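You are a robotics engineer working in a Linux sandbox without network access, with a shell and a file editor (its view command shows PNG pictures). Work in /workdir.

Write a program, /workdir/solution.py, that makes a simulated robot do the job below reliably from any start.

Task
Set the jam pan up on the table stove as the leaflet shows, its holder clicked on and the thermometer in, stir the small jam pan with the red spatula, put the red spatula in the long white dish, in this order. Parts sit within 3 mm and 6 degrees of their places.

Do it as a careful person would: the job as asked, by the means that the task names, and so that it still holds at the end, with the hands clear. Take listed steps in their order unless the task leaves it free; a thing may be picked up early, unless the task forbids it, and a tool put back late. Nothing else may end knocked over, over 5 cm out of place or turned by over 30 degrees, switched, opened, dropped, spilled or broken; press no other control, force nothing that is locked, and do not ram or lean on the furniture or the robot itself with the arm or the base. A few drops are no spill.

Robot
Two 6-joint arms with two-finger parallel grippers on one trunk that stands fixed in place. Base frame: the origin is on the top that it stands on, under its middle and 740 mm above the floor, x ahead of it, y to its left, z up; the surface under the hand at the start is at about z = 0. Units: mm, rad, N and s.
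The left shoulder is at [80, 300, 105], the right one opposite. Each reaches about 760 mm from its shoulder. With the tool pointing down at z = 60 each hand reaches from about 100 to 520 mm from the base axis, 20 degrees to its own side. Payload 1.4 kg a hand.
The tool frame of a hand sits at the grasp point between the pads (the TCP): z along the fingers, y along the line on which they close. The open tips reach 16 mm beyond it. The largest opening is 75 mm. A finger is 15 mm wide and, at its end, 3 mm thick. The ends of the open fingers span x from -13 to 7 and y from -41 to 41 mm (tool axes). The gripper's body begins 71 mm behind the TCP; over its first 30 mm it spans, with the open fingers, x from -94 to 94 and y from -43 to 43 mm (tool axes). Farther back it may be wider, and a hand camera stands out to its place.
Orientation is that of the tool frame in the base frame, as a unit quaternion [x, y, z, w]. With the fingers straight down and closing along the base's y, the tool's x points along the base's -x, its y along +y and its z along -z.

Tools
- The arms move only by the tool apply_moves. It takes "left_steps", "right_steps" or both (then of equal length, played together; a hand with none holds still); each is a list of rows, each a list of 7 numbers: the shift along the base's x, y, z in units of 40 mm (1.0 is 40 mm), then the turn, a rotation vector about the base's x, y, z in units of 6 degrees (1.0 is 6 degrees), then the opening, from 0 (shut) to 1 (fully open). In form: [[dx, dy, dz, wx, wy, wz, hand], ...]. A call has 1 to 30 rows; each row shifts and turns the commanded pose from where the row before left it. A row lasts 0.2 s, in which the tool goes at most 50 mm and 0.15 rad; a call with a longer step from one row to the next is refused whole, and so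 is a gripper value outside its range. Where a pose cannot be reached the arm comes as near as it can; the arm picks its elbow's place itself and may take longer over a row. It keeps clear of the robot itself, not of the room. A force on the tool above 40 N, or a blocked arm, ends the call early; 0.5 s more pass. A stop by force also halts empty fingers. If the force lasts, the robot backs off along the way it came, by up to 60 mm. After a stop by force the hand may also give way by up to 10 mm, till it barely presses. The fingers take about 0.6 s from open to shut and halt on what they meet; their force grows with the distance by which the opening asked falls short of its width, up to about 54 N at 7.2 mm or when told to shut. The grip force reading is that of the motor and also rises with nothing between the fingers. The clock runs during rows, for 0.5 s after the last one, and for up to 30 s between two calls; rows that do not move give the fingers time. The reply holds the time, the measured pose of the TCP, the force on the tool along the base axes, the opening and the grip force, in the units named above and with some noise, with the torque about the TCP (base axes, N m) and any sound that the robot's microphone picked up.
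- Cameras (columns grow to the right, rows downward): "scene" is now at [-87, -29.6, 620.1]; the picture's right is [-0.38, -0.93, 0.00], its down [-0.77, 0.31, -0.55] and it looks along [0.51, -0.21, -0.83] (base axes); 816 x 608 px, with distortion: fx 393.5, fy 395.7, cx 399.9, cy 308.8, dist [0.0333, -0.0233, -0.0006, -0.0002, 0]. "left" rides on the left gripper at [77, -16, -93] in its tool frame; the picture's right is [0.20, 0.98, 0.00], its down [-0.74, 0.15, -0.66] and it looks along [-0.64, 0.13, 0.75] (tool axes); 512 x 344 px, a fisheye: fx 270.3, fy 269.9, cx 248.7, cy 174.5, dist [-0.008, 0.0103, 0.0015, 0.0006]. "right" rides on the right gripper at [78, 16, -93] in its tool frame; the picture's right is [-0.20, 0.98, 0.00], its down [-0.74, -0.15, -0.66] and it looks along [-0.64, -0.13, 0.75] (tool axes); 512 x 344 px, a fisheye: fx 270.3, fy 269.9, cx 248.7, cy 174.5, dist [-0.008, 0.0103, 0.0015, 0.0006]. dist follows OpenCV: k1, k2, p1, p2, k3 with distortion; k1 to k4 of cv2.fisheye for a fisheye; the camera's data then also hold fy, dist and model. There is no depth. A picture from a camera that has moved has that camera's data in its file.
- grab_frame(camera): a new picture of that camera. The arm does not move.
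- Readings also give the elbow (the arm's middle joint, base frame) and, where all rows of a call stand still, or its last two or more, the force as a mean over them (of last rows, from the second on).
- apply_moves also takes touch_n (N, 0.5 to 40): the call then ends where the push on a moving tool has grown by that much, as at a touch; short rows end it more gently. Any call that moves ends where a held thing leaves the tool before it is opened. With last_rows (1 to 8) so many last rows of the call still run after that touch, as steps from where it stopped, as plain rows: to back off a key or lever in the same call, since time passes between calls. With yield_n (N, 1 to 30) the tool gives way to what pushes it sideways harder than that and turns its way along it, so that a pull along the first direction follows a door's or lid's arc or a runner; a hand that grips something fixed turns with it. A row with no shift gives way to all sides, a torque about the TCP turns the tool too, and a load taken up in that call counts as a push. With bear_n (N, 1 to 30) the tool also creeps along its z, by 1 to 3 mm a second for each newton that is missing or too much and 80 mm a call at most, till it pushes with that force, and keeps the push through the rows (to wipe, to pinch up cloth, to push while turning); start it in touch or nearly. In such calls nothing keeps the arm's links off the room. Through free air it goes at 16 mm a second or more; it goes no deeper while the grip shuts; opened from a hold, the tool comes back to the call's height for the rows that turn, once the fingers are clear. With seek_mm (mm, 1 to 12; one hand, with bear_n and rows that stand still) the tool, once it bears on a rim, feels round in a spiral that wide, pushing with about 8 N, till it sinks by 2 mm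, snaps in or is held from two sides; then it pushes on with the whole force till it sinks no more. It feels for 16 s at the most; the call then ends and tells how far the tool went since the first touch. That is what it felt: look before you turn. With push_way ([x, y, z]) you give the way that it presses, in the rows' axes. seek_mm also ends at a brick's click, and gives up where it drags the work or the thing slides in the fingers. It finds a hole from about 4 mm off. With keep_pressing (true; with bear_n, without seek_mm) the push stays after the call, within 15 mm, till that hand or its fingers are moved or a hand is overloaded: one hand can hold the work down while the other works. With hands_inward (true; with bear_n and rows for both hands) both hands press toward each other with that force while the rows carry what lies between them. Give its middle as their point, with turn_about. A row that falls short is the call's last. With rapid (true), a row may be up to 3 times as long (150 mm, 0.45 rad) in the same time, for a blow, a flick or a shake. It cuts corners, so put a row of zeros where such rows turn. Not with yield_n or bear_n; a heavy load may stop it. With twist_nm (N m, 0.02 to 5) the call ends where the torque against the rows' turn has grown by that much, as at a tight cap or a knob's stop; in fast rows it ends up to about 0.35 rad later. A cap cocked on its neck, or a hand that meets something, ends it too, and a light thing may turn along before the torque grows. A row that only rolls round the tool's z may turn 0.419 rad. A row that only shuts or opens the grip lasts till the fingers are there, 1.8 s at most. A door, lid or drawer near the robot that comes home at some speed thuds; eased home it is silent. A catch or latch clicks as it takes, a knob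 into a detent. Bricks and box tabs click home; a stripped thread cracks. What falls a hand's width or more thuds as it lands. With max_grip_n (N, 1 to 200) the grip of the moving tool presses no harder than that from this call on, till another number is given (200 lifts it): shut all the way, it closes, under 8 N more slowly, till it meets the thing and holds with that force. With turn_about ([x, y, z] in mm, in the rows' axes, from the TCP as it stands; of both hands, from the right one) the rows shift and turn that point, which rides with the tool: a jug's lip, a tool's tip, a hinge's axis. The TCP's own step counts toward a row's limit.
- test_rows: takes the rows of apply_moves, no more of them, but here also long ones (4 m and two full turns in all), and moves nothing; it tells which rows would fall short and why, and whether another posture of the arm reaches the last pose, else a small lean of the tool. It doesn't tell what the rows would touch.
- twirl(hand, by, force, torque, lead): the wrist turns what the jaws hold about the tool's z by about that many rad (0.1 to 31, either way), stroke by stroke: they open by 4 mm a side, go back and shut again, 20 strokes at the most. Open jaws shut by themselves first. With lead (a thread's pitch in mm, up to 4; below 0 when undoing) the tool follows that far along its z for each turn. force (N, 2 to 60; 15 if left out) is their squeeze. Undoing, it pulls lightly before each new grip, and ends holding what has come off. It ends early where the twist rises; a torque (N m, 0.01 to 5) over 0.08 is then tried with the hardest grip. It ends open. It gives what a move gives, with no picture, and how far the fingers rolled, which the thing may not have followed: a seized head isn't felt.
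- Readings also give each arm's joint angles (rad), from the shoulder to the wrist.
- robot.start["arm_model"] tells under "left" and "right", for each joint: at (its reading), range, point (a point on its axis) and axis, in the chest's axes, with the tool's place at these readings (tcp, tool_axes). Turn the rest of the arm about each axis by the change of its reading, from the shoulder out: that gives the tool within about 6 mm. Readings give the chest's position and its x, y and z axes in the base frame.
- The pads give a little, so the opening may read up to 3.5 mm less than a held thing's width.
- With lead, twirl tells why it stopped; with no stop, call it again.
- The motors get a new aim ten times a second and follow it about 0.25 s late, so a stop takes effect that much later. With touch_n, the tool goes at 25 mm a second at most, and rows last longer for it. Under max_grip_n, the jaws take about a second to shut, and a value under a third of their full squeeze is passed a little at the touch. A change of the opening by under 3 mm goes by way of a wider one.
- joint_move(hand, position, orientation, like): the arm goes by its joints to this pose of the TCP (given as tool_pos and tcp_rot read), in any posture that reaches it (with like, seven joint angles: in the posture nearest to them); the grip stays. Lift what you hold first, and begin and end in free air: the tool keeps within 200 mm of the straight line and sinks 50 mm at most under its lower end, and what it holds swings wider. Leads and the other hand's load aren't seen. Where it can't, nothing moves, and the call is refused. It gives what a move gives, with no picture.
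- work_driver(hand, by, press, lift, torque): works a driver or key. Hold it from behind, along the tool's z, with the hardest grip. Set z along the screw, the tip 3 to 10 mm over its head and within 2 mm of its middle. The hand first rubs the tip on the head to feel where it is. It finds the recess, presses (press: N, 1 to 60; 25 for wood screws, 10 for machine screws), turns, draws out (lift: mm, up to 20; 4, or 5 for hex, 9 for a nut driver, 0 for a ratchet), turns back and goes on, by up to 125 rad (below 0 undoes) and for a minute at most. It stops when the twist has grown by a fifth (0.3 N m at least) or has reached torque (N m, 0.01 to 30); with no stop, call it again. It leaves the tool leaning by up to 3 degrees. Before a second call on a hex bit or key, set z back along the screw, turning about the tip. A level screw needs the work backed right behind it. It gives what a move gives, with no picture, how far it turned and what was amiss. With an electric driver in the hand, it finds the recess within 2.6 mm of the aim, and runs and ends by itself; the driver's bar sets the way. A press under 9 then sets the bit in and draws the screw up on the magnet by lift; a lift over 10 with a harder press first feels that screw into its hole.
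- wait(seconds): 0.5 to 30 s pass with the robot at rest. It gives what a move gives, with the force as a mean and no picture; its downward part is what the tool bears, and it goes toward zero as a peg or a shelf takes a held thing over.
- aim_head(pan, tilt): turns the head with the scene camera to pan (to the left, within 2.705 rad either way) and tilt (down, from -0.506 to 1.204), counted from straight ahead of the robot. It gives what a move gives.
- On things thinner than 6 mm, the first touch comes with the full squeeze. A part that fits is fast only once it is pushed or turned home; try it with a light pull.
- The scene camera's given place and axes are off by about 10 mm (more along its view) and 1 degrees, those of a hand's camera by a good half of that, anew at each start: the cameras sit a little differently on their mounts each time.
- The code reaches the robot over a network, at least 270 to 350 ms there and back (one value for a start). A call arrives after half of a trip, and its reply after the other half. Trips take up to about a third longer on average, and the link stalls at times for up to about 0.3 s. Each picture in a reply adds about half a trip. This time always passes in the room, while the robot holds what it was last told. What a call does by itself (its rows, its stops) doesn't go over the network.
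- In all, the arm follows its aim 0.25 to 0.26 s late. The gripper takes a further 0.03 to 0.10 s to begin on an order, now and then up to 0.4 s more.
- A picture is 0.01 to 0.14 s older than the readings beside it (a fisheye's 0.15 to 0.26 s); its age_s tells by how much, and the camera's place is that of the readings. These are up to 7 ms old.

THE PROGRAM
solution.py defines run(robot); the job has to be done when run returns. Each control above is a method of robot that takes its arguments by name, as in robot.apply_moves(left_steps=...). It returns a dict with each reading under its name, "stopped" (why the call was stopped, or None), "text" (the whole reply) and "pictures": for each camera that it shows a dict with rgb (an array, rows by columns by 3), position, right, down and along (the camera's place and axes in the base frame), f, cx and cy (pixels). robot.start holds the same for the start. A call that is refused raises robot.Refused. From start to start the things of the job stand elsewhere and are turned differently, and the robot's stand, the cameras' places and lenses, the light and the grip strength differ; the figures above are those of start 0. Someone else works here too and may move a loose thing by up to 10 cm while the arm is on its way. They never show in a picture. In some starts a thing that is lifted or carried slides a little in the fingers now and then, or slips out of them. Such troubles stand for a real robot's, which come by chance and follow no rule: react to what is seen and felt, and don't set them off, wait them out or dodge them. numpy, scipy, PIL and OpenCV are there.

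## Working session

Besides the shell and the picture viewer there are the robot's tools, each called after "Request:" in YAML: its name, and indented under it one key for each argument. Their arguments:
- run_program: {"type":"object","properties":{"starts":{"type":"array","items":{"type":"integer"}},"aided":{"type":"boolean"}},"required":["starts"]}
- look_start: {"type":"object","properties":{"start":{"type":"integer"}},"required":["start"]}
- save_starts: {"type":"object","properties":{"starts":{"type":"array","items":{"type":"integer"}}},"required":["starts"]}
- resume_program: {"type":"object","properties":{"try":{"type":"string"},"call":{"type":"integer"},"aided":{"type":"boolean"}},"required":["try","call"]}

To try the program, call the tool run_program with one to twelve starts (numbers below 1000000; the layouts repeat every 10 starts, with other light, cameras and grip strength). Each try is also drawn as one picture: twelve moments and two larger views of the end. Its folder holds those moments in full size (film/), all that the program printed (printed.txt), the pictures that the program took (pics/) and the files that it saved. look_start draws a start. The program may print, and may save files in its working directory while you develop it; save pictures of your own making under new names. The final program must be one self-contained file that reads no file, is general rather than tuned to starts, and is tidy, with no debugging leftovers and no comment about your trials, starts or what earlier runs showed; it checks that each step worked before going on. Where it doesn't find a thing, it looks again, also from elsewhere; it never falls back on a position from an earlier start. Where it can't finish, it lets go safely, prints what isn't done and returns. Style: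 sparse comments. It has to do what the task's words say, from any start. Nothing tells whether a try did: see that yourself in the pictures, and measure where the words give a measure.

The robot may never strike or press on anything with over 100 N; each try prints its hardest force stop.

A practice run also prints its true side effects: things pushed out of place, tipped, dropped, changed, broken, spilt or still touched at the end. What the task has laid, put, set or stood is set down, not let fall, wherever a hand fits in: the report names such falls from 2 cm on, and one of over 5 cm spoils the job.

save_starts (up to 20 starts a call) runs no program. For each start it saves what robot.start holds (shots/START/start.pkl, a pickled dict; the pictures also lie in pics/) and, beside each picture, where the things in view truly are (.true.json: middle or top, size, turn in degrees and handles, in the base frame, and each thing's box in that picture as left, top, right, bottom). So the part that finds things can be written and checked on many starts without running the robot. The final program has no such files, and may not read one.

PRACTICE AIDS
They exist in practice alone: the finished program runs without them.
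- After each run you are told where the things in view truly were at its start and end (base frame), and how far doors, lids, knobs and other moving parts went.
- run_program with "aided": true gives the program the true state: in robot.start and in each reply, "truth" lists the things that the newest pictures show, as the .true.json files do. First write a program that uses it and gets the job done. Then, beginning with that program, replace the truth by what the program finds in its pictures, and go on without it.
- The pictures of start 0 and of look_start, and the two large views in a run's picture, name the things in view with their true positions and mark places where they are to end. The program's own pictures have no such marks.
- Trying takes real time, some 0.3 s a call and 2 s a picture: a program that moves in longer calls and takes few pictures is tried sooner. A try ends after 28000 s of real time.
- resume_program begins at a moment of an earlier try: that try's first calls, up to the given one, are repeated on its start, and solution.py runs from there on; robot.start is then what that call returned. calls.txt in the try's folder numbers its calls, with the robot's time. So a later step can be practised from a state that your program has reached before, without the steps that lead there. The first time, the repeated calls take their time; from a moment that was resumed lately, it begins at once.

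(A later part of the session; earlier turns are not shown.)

View /workdir/tmp/t240.png

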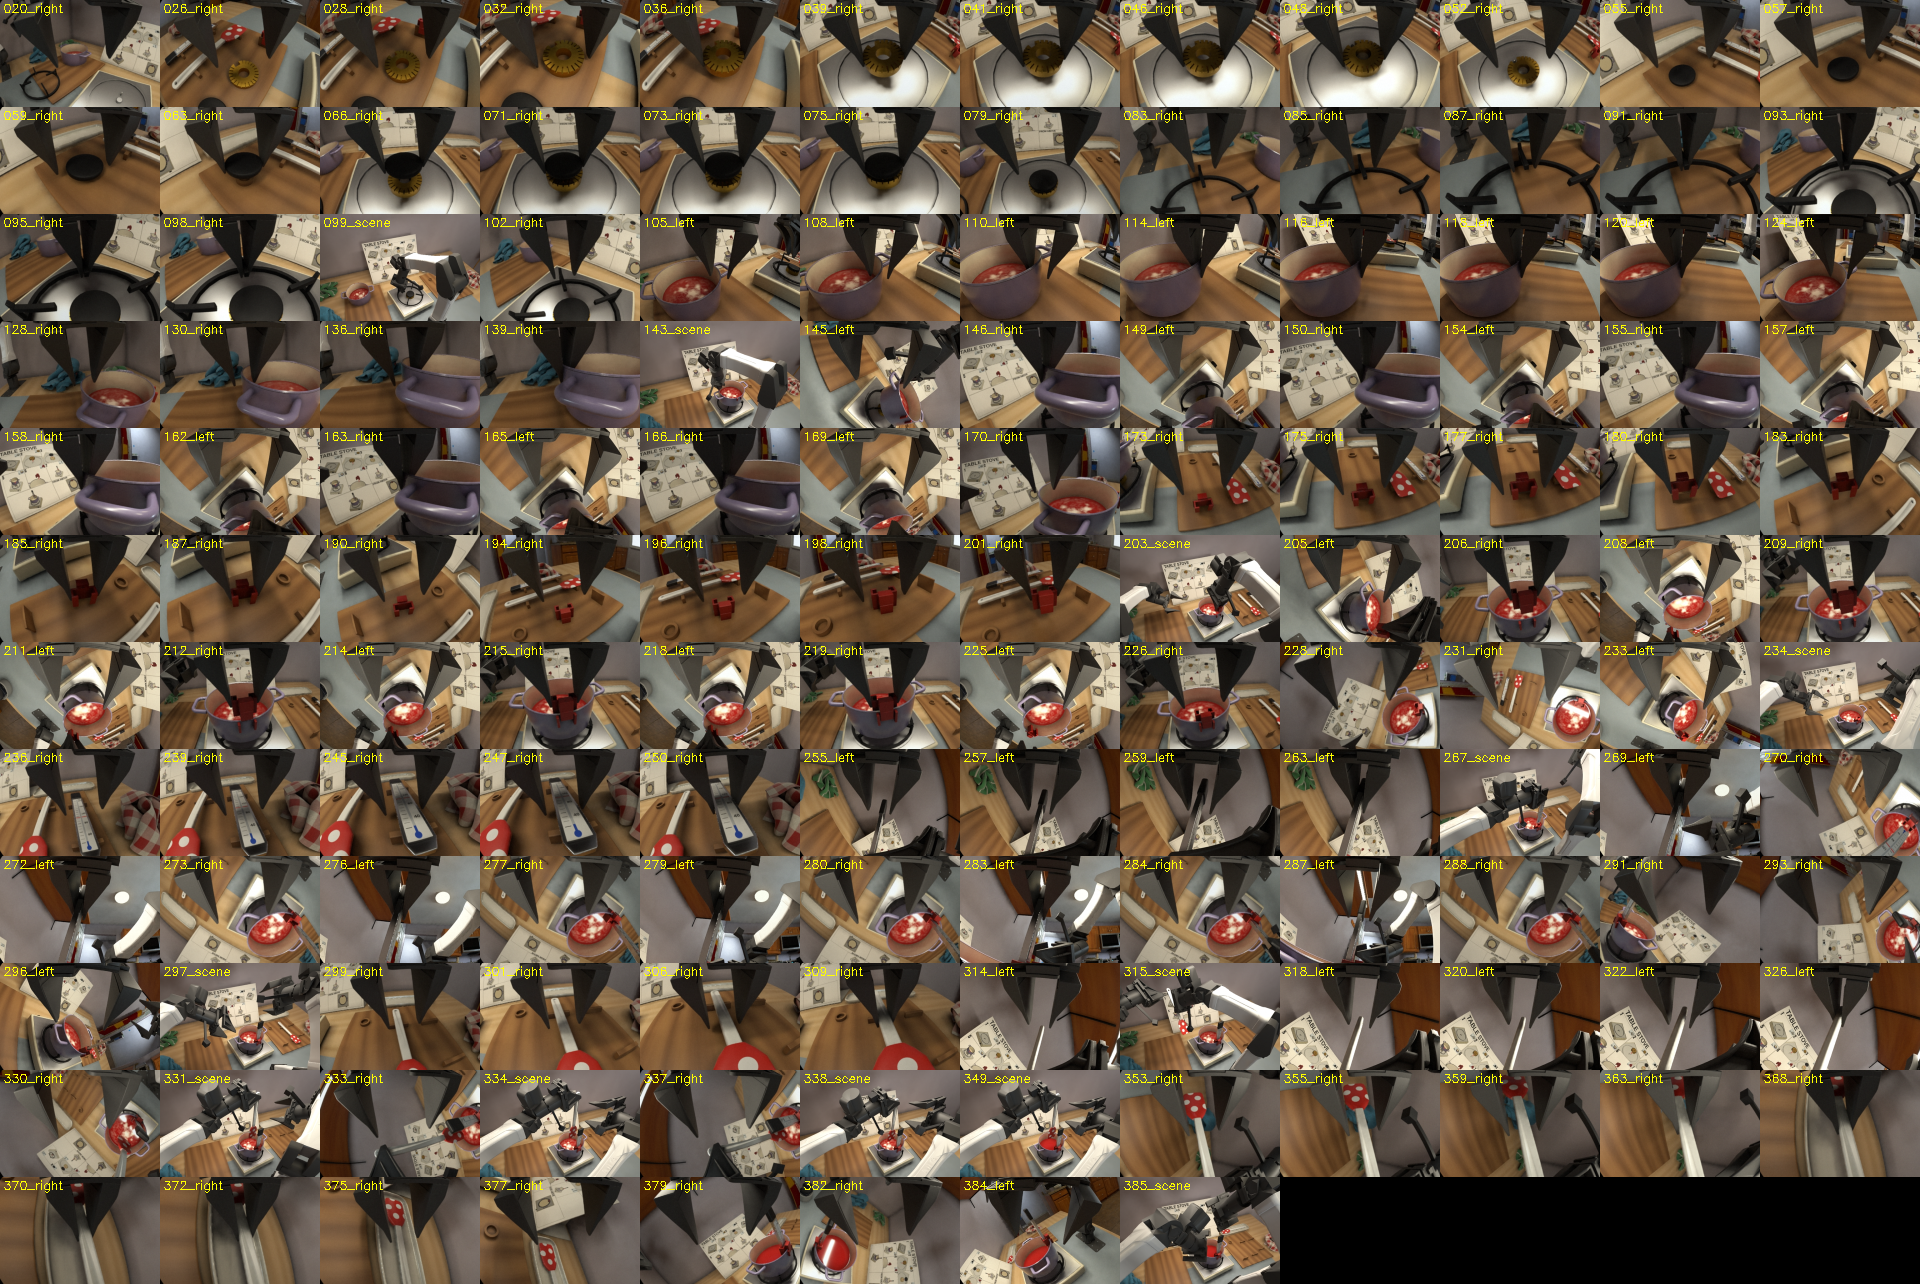

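View /workdir/tmp/t242.png

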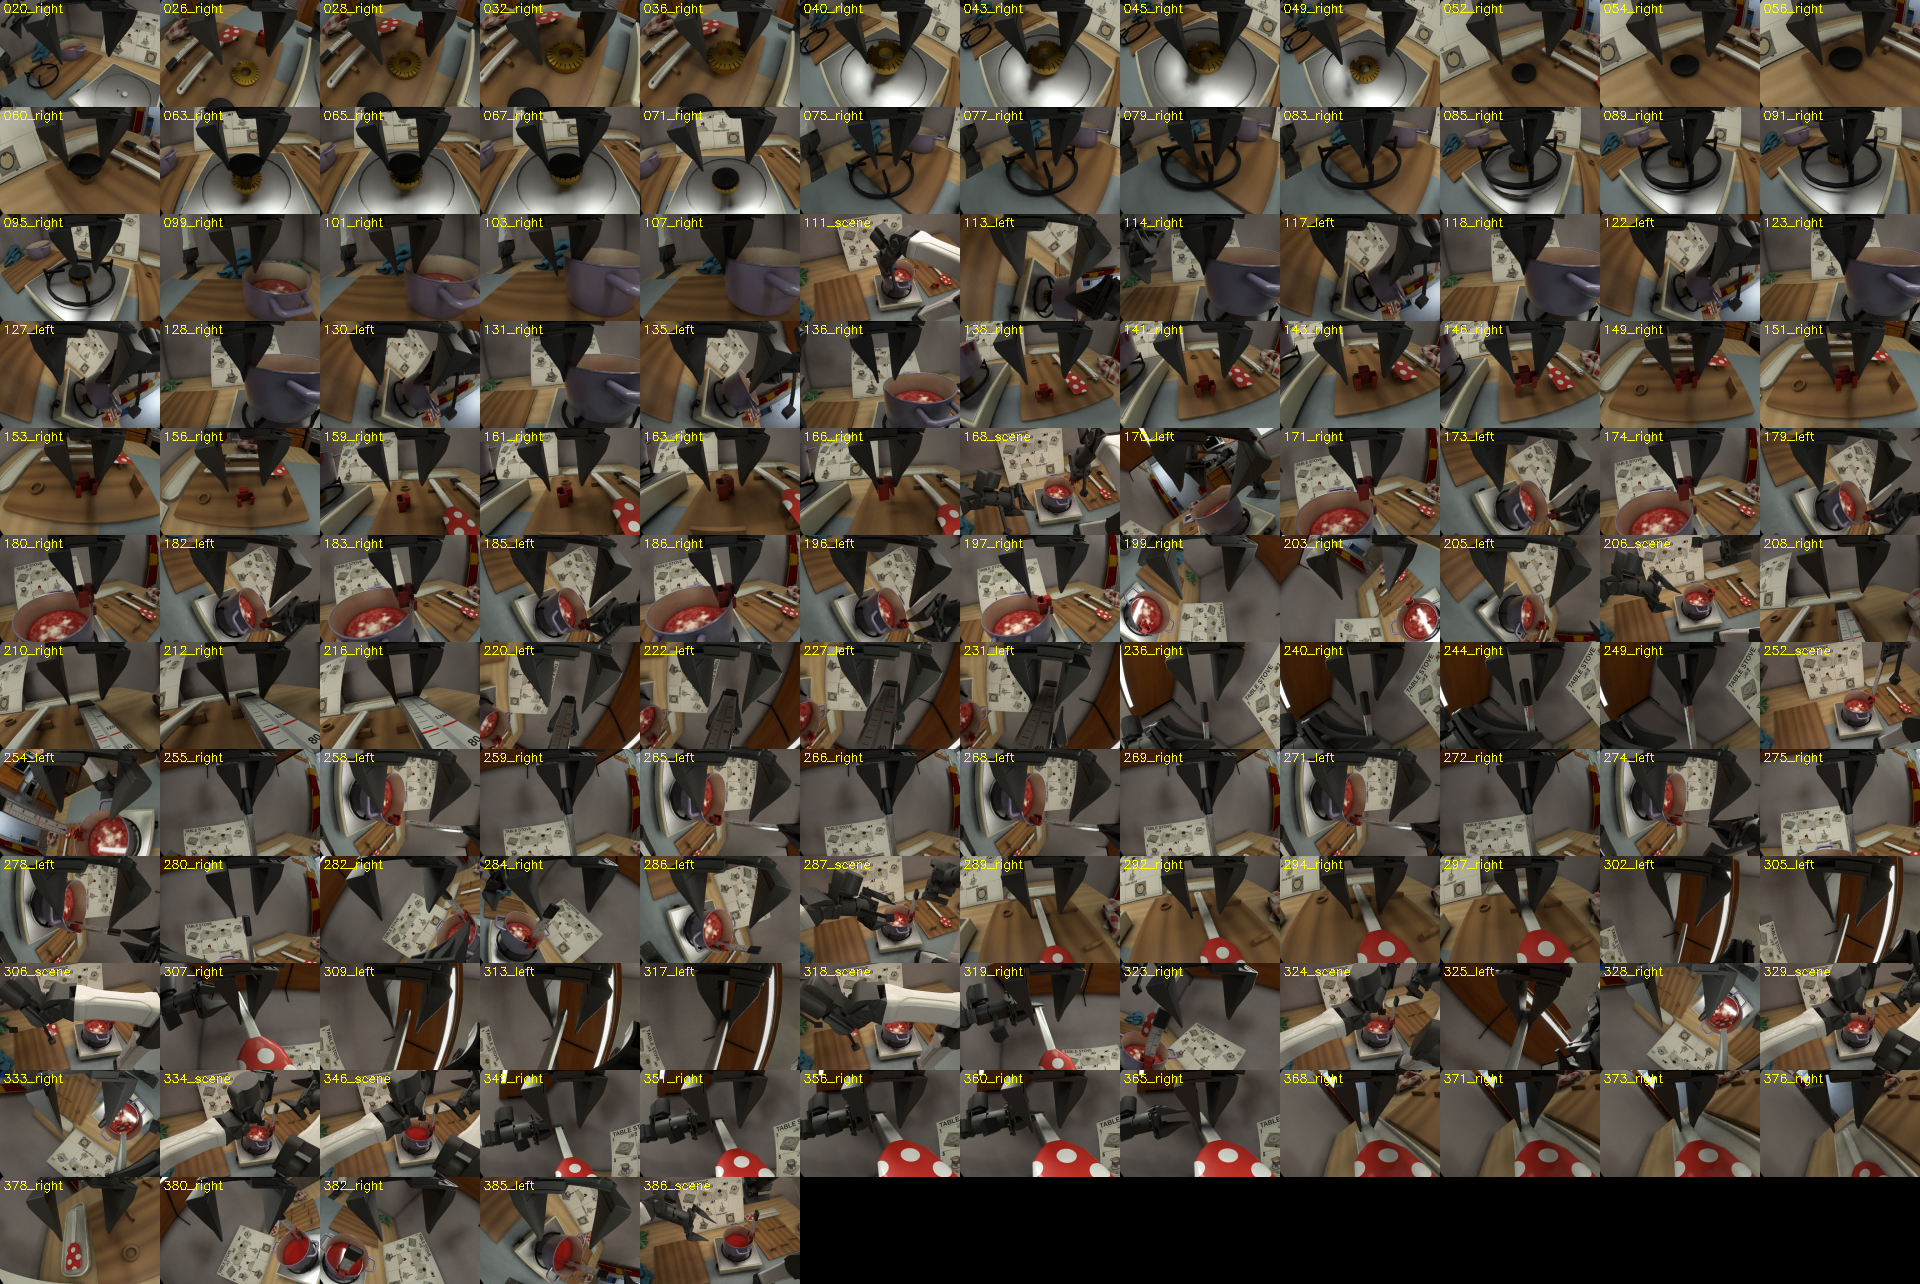

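View /workdir/tmp/t245.png

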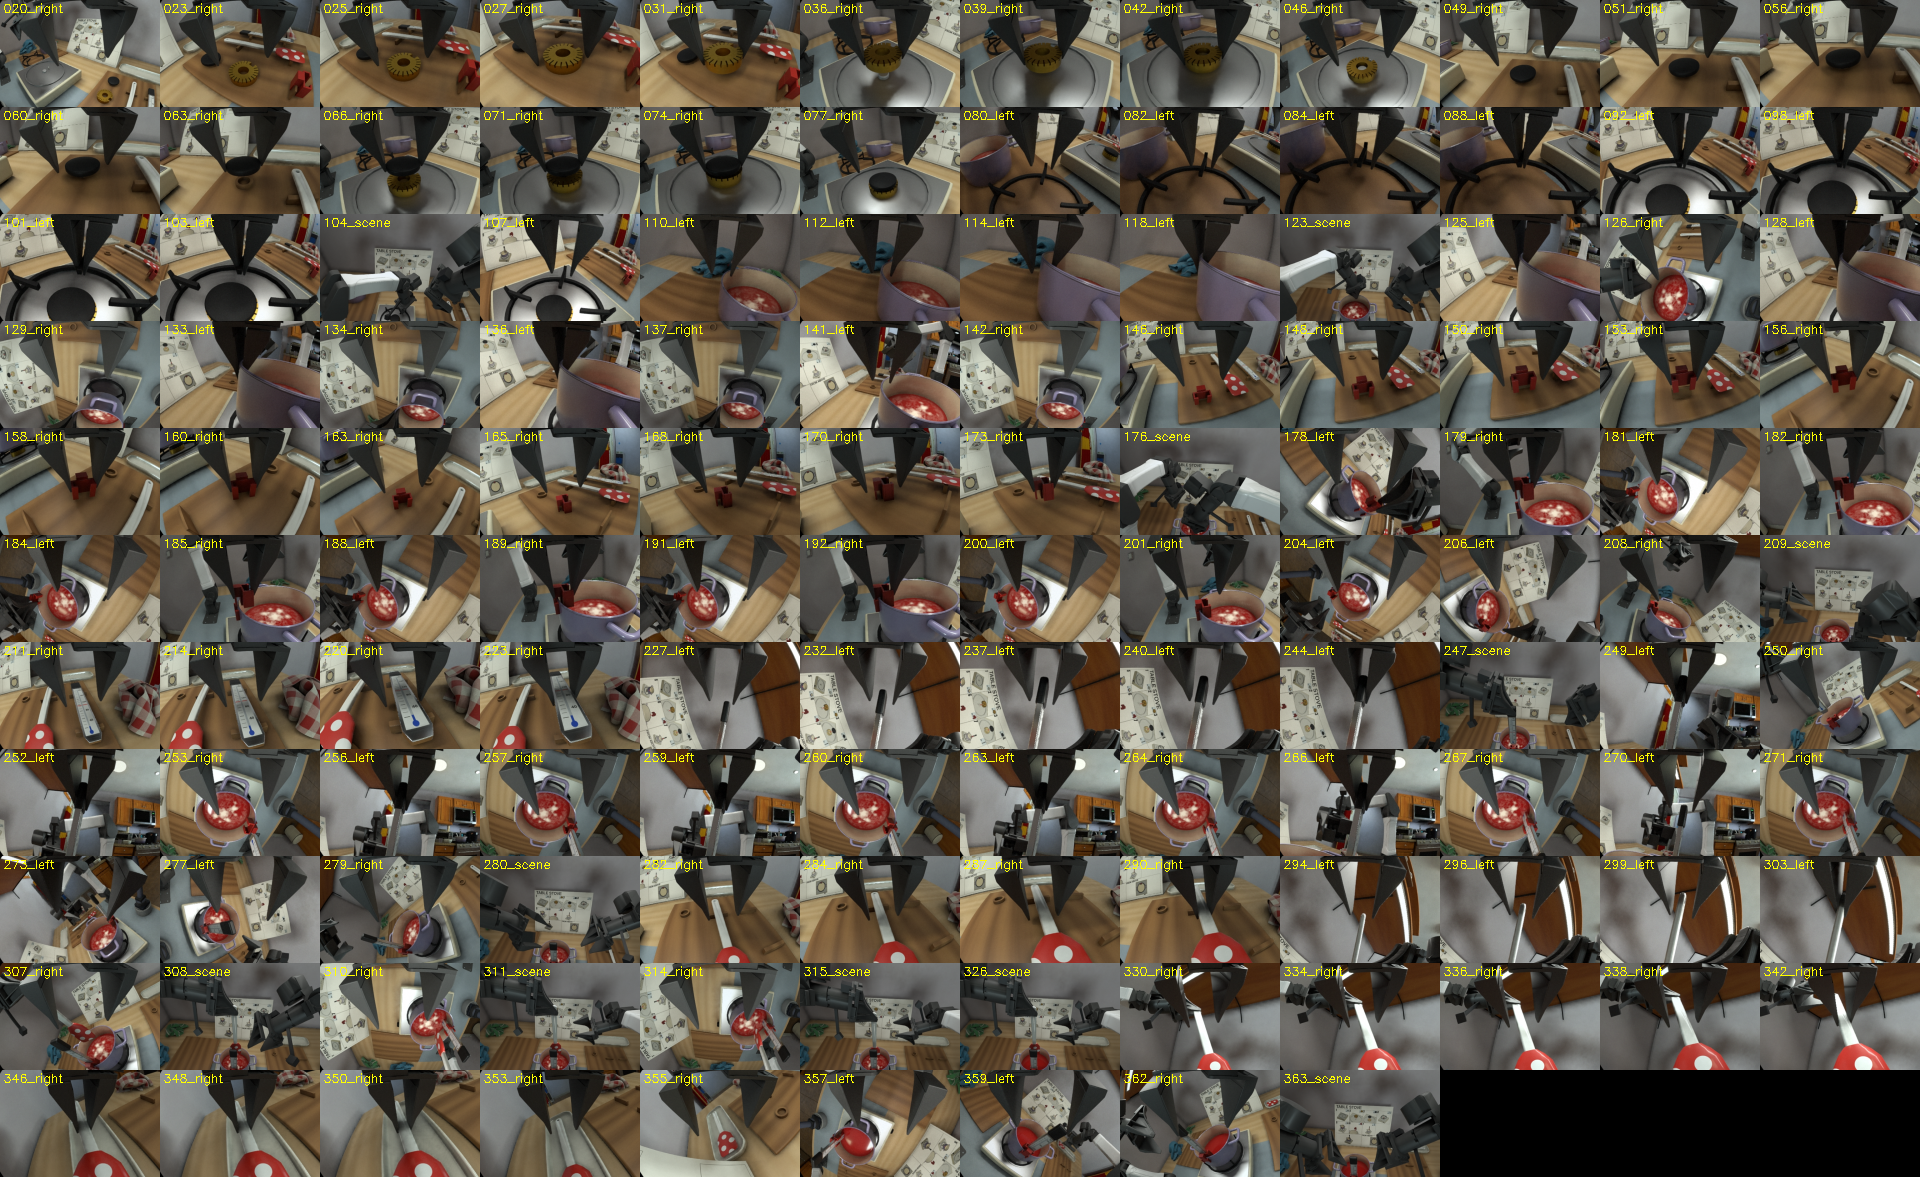

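View /workdir/tmp/t249.png

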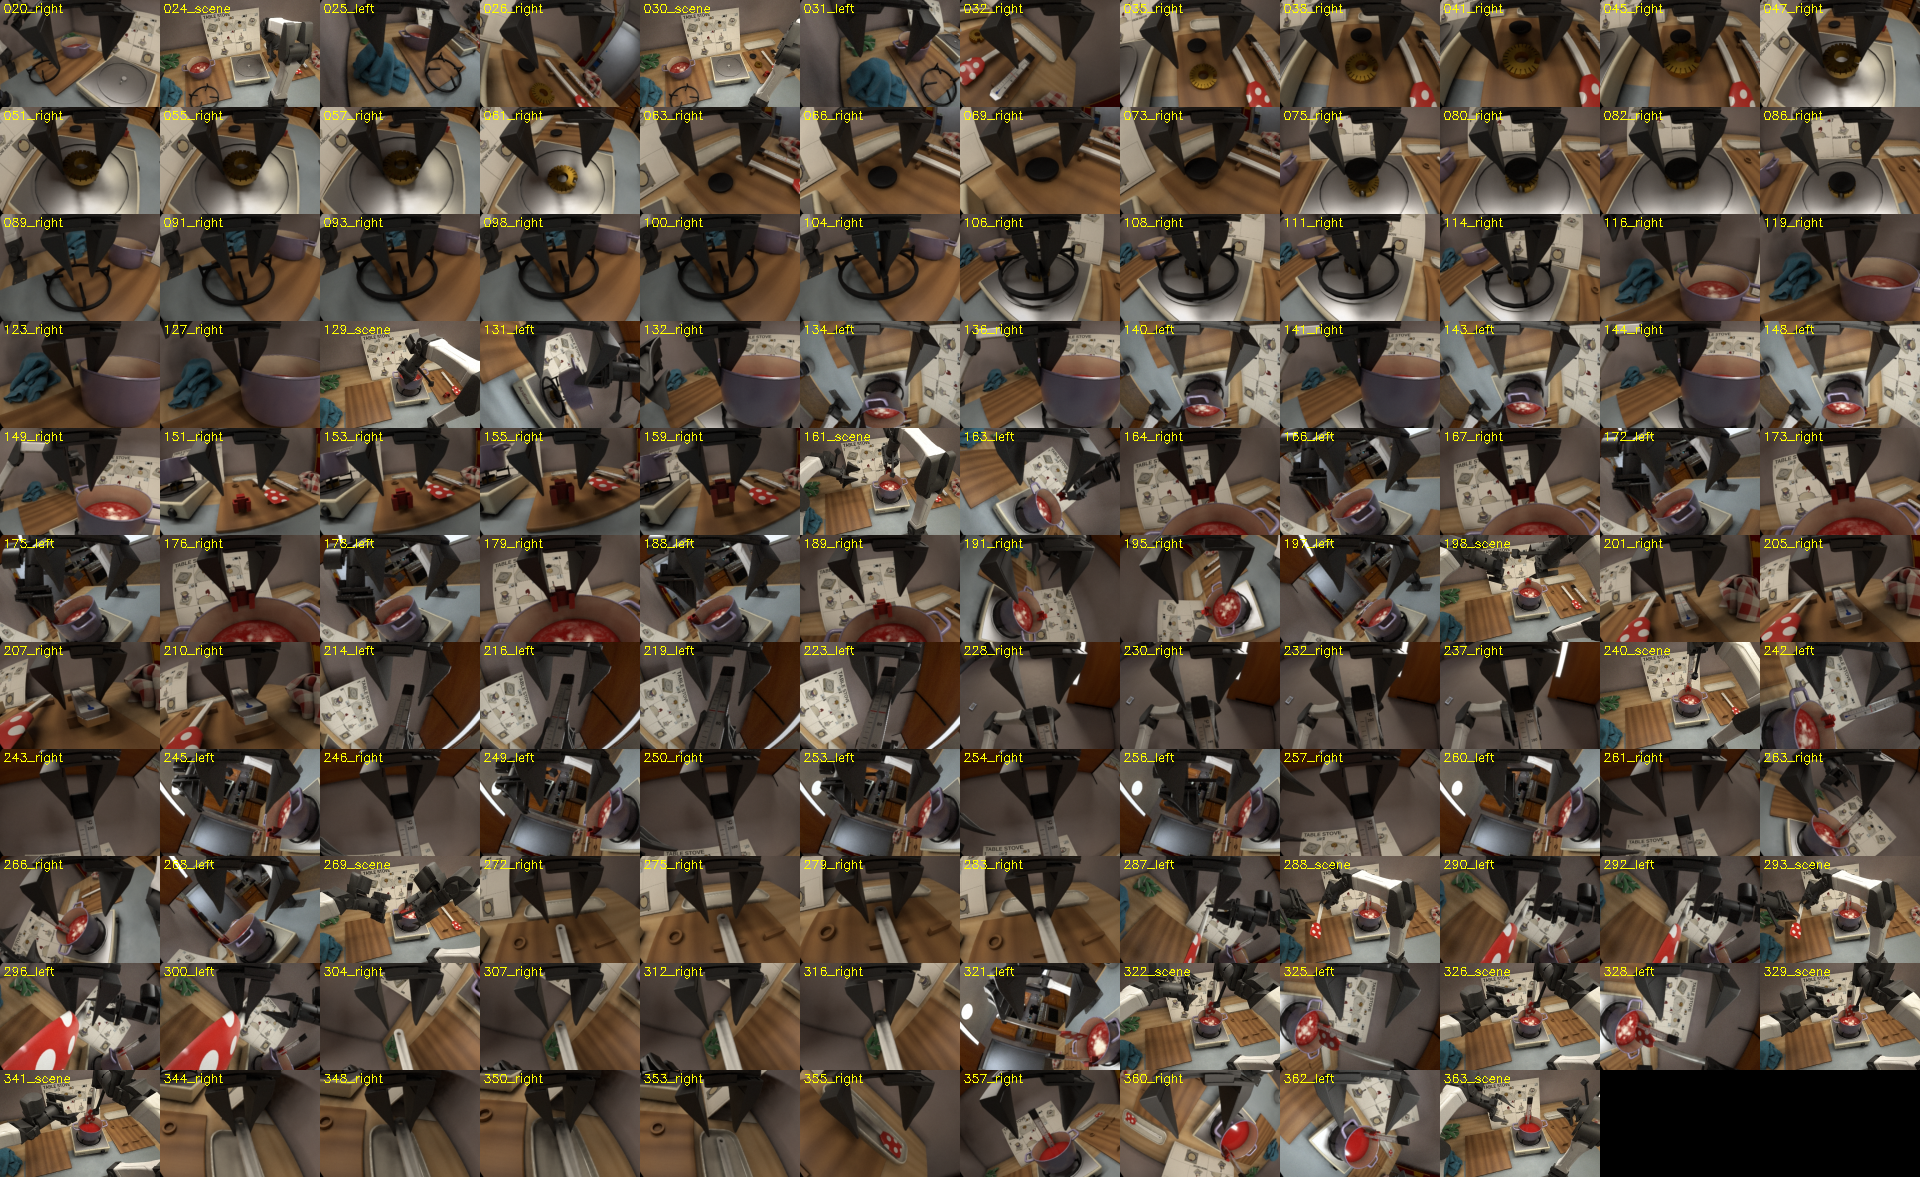

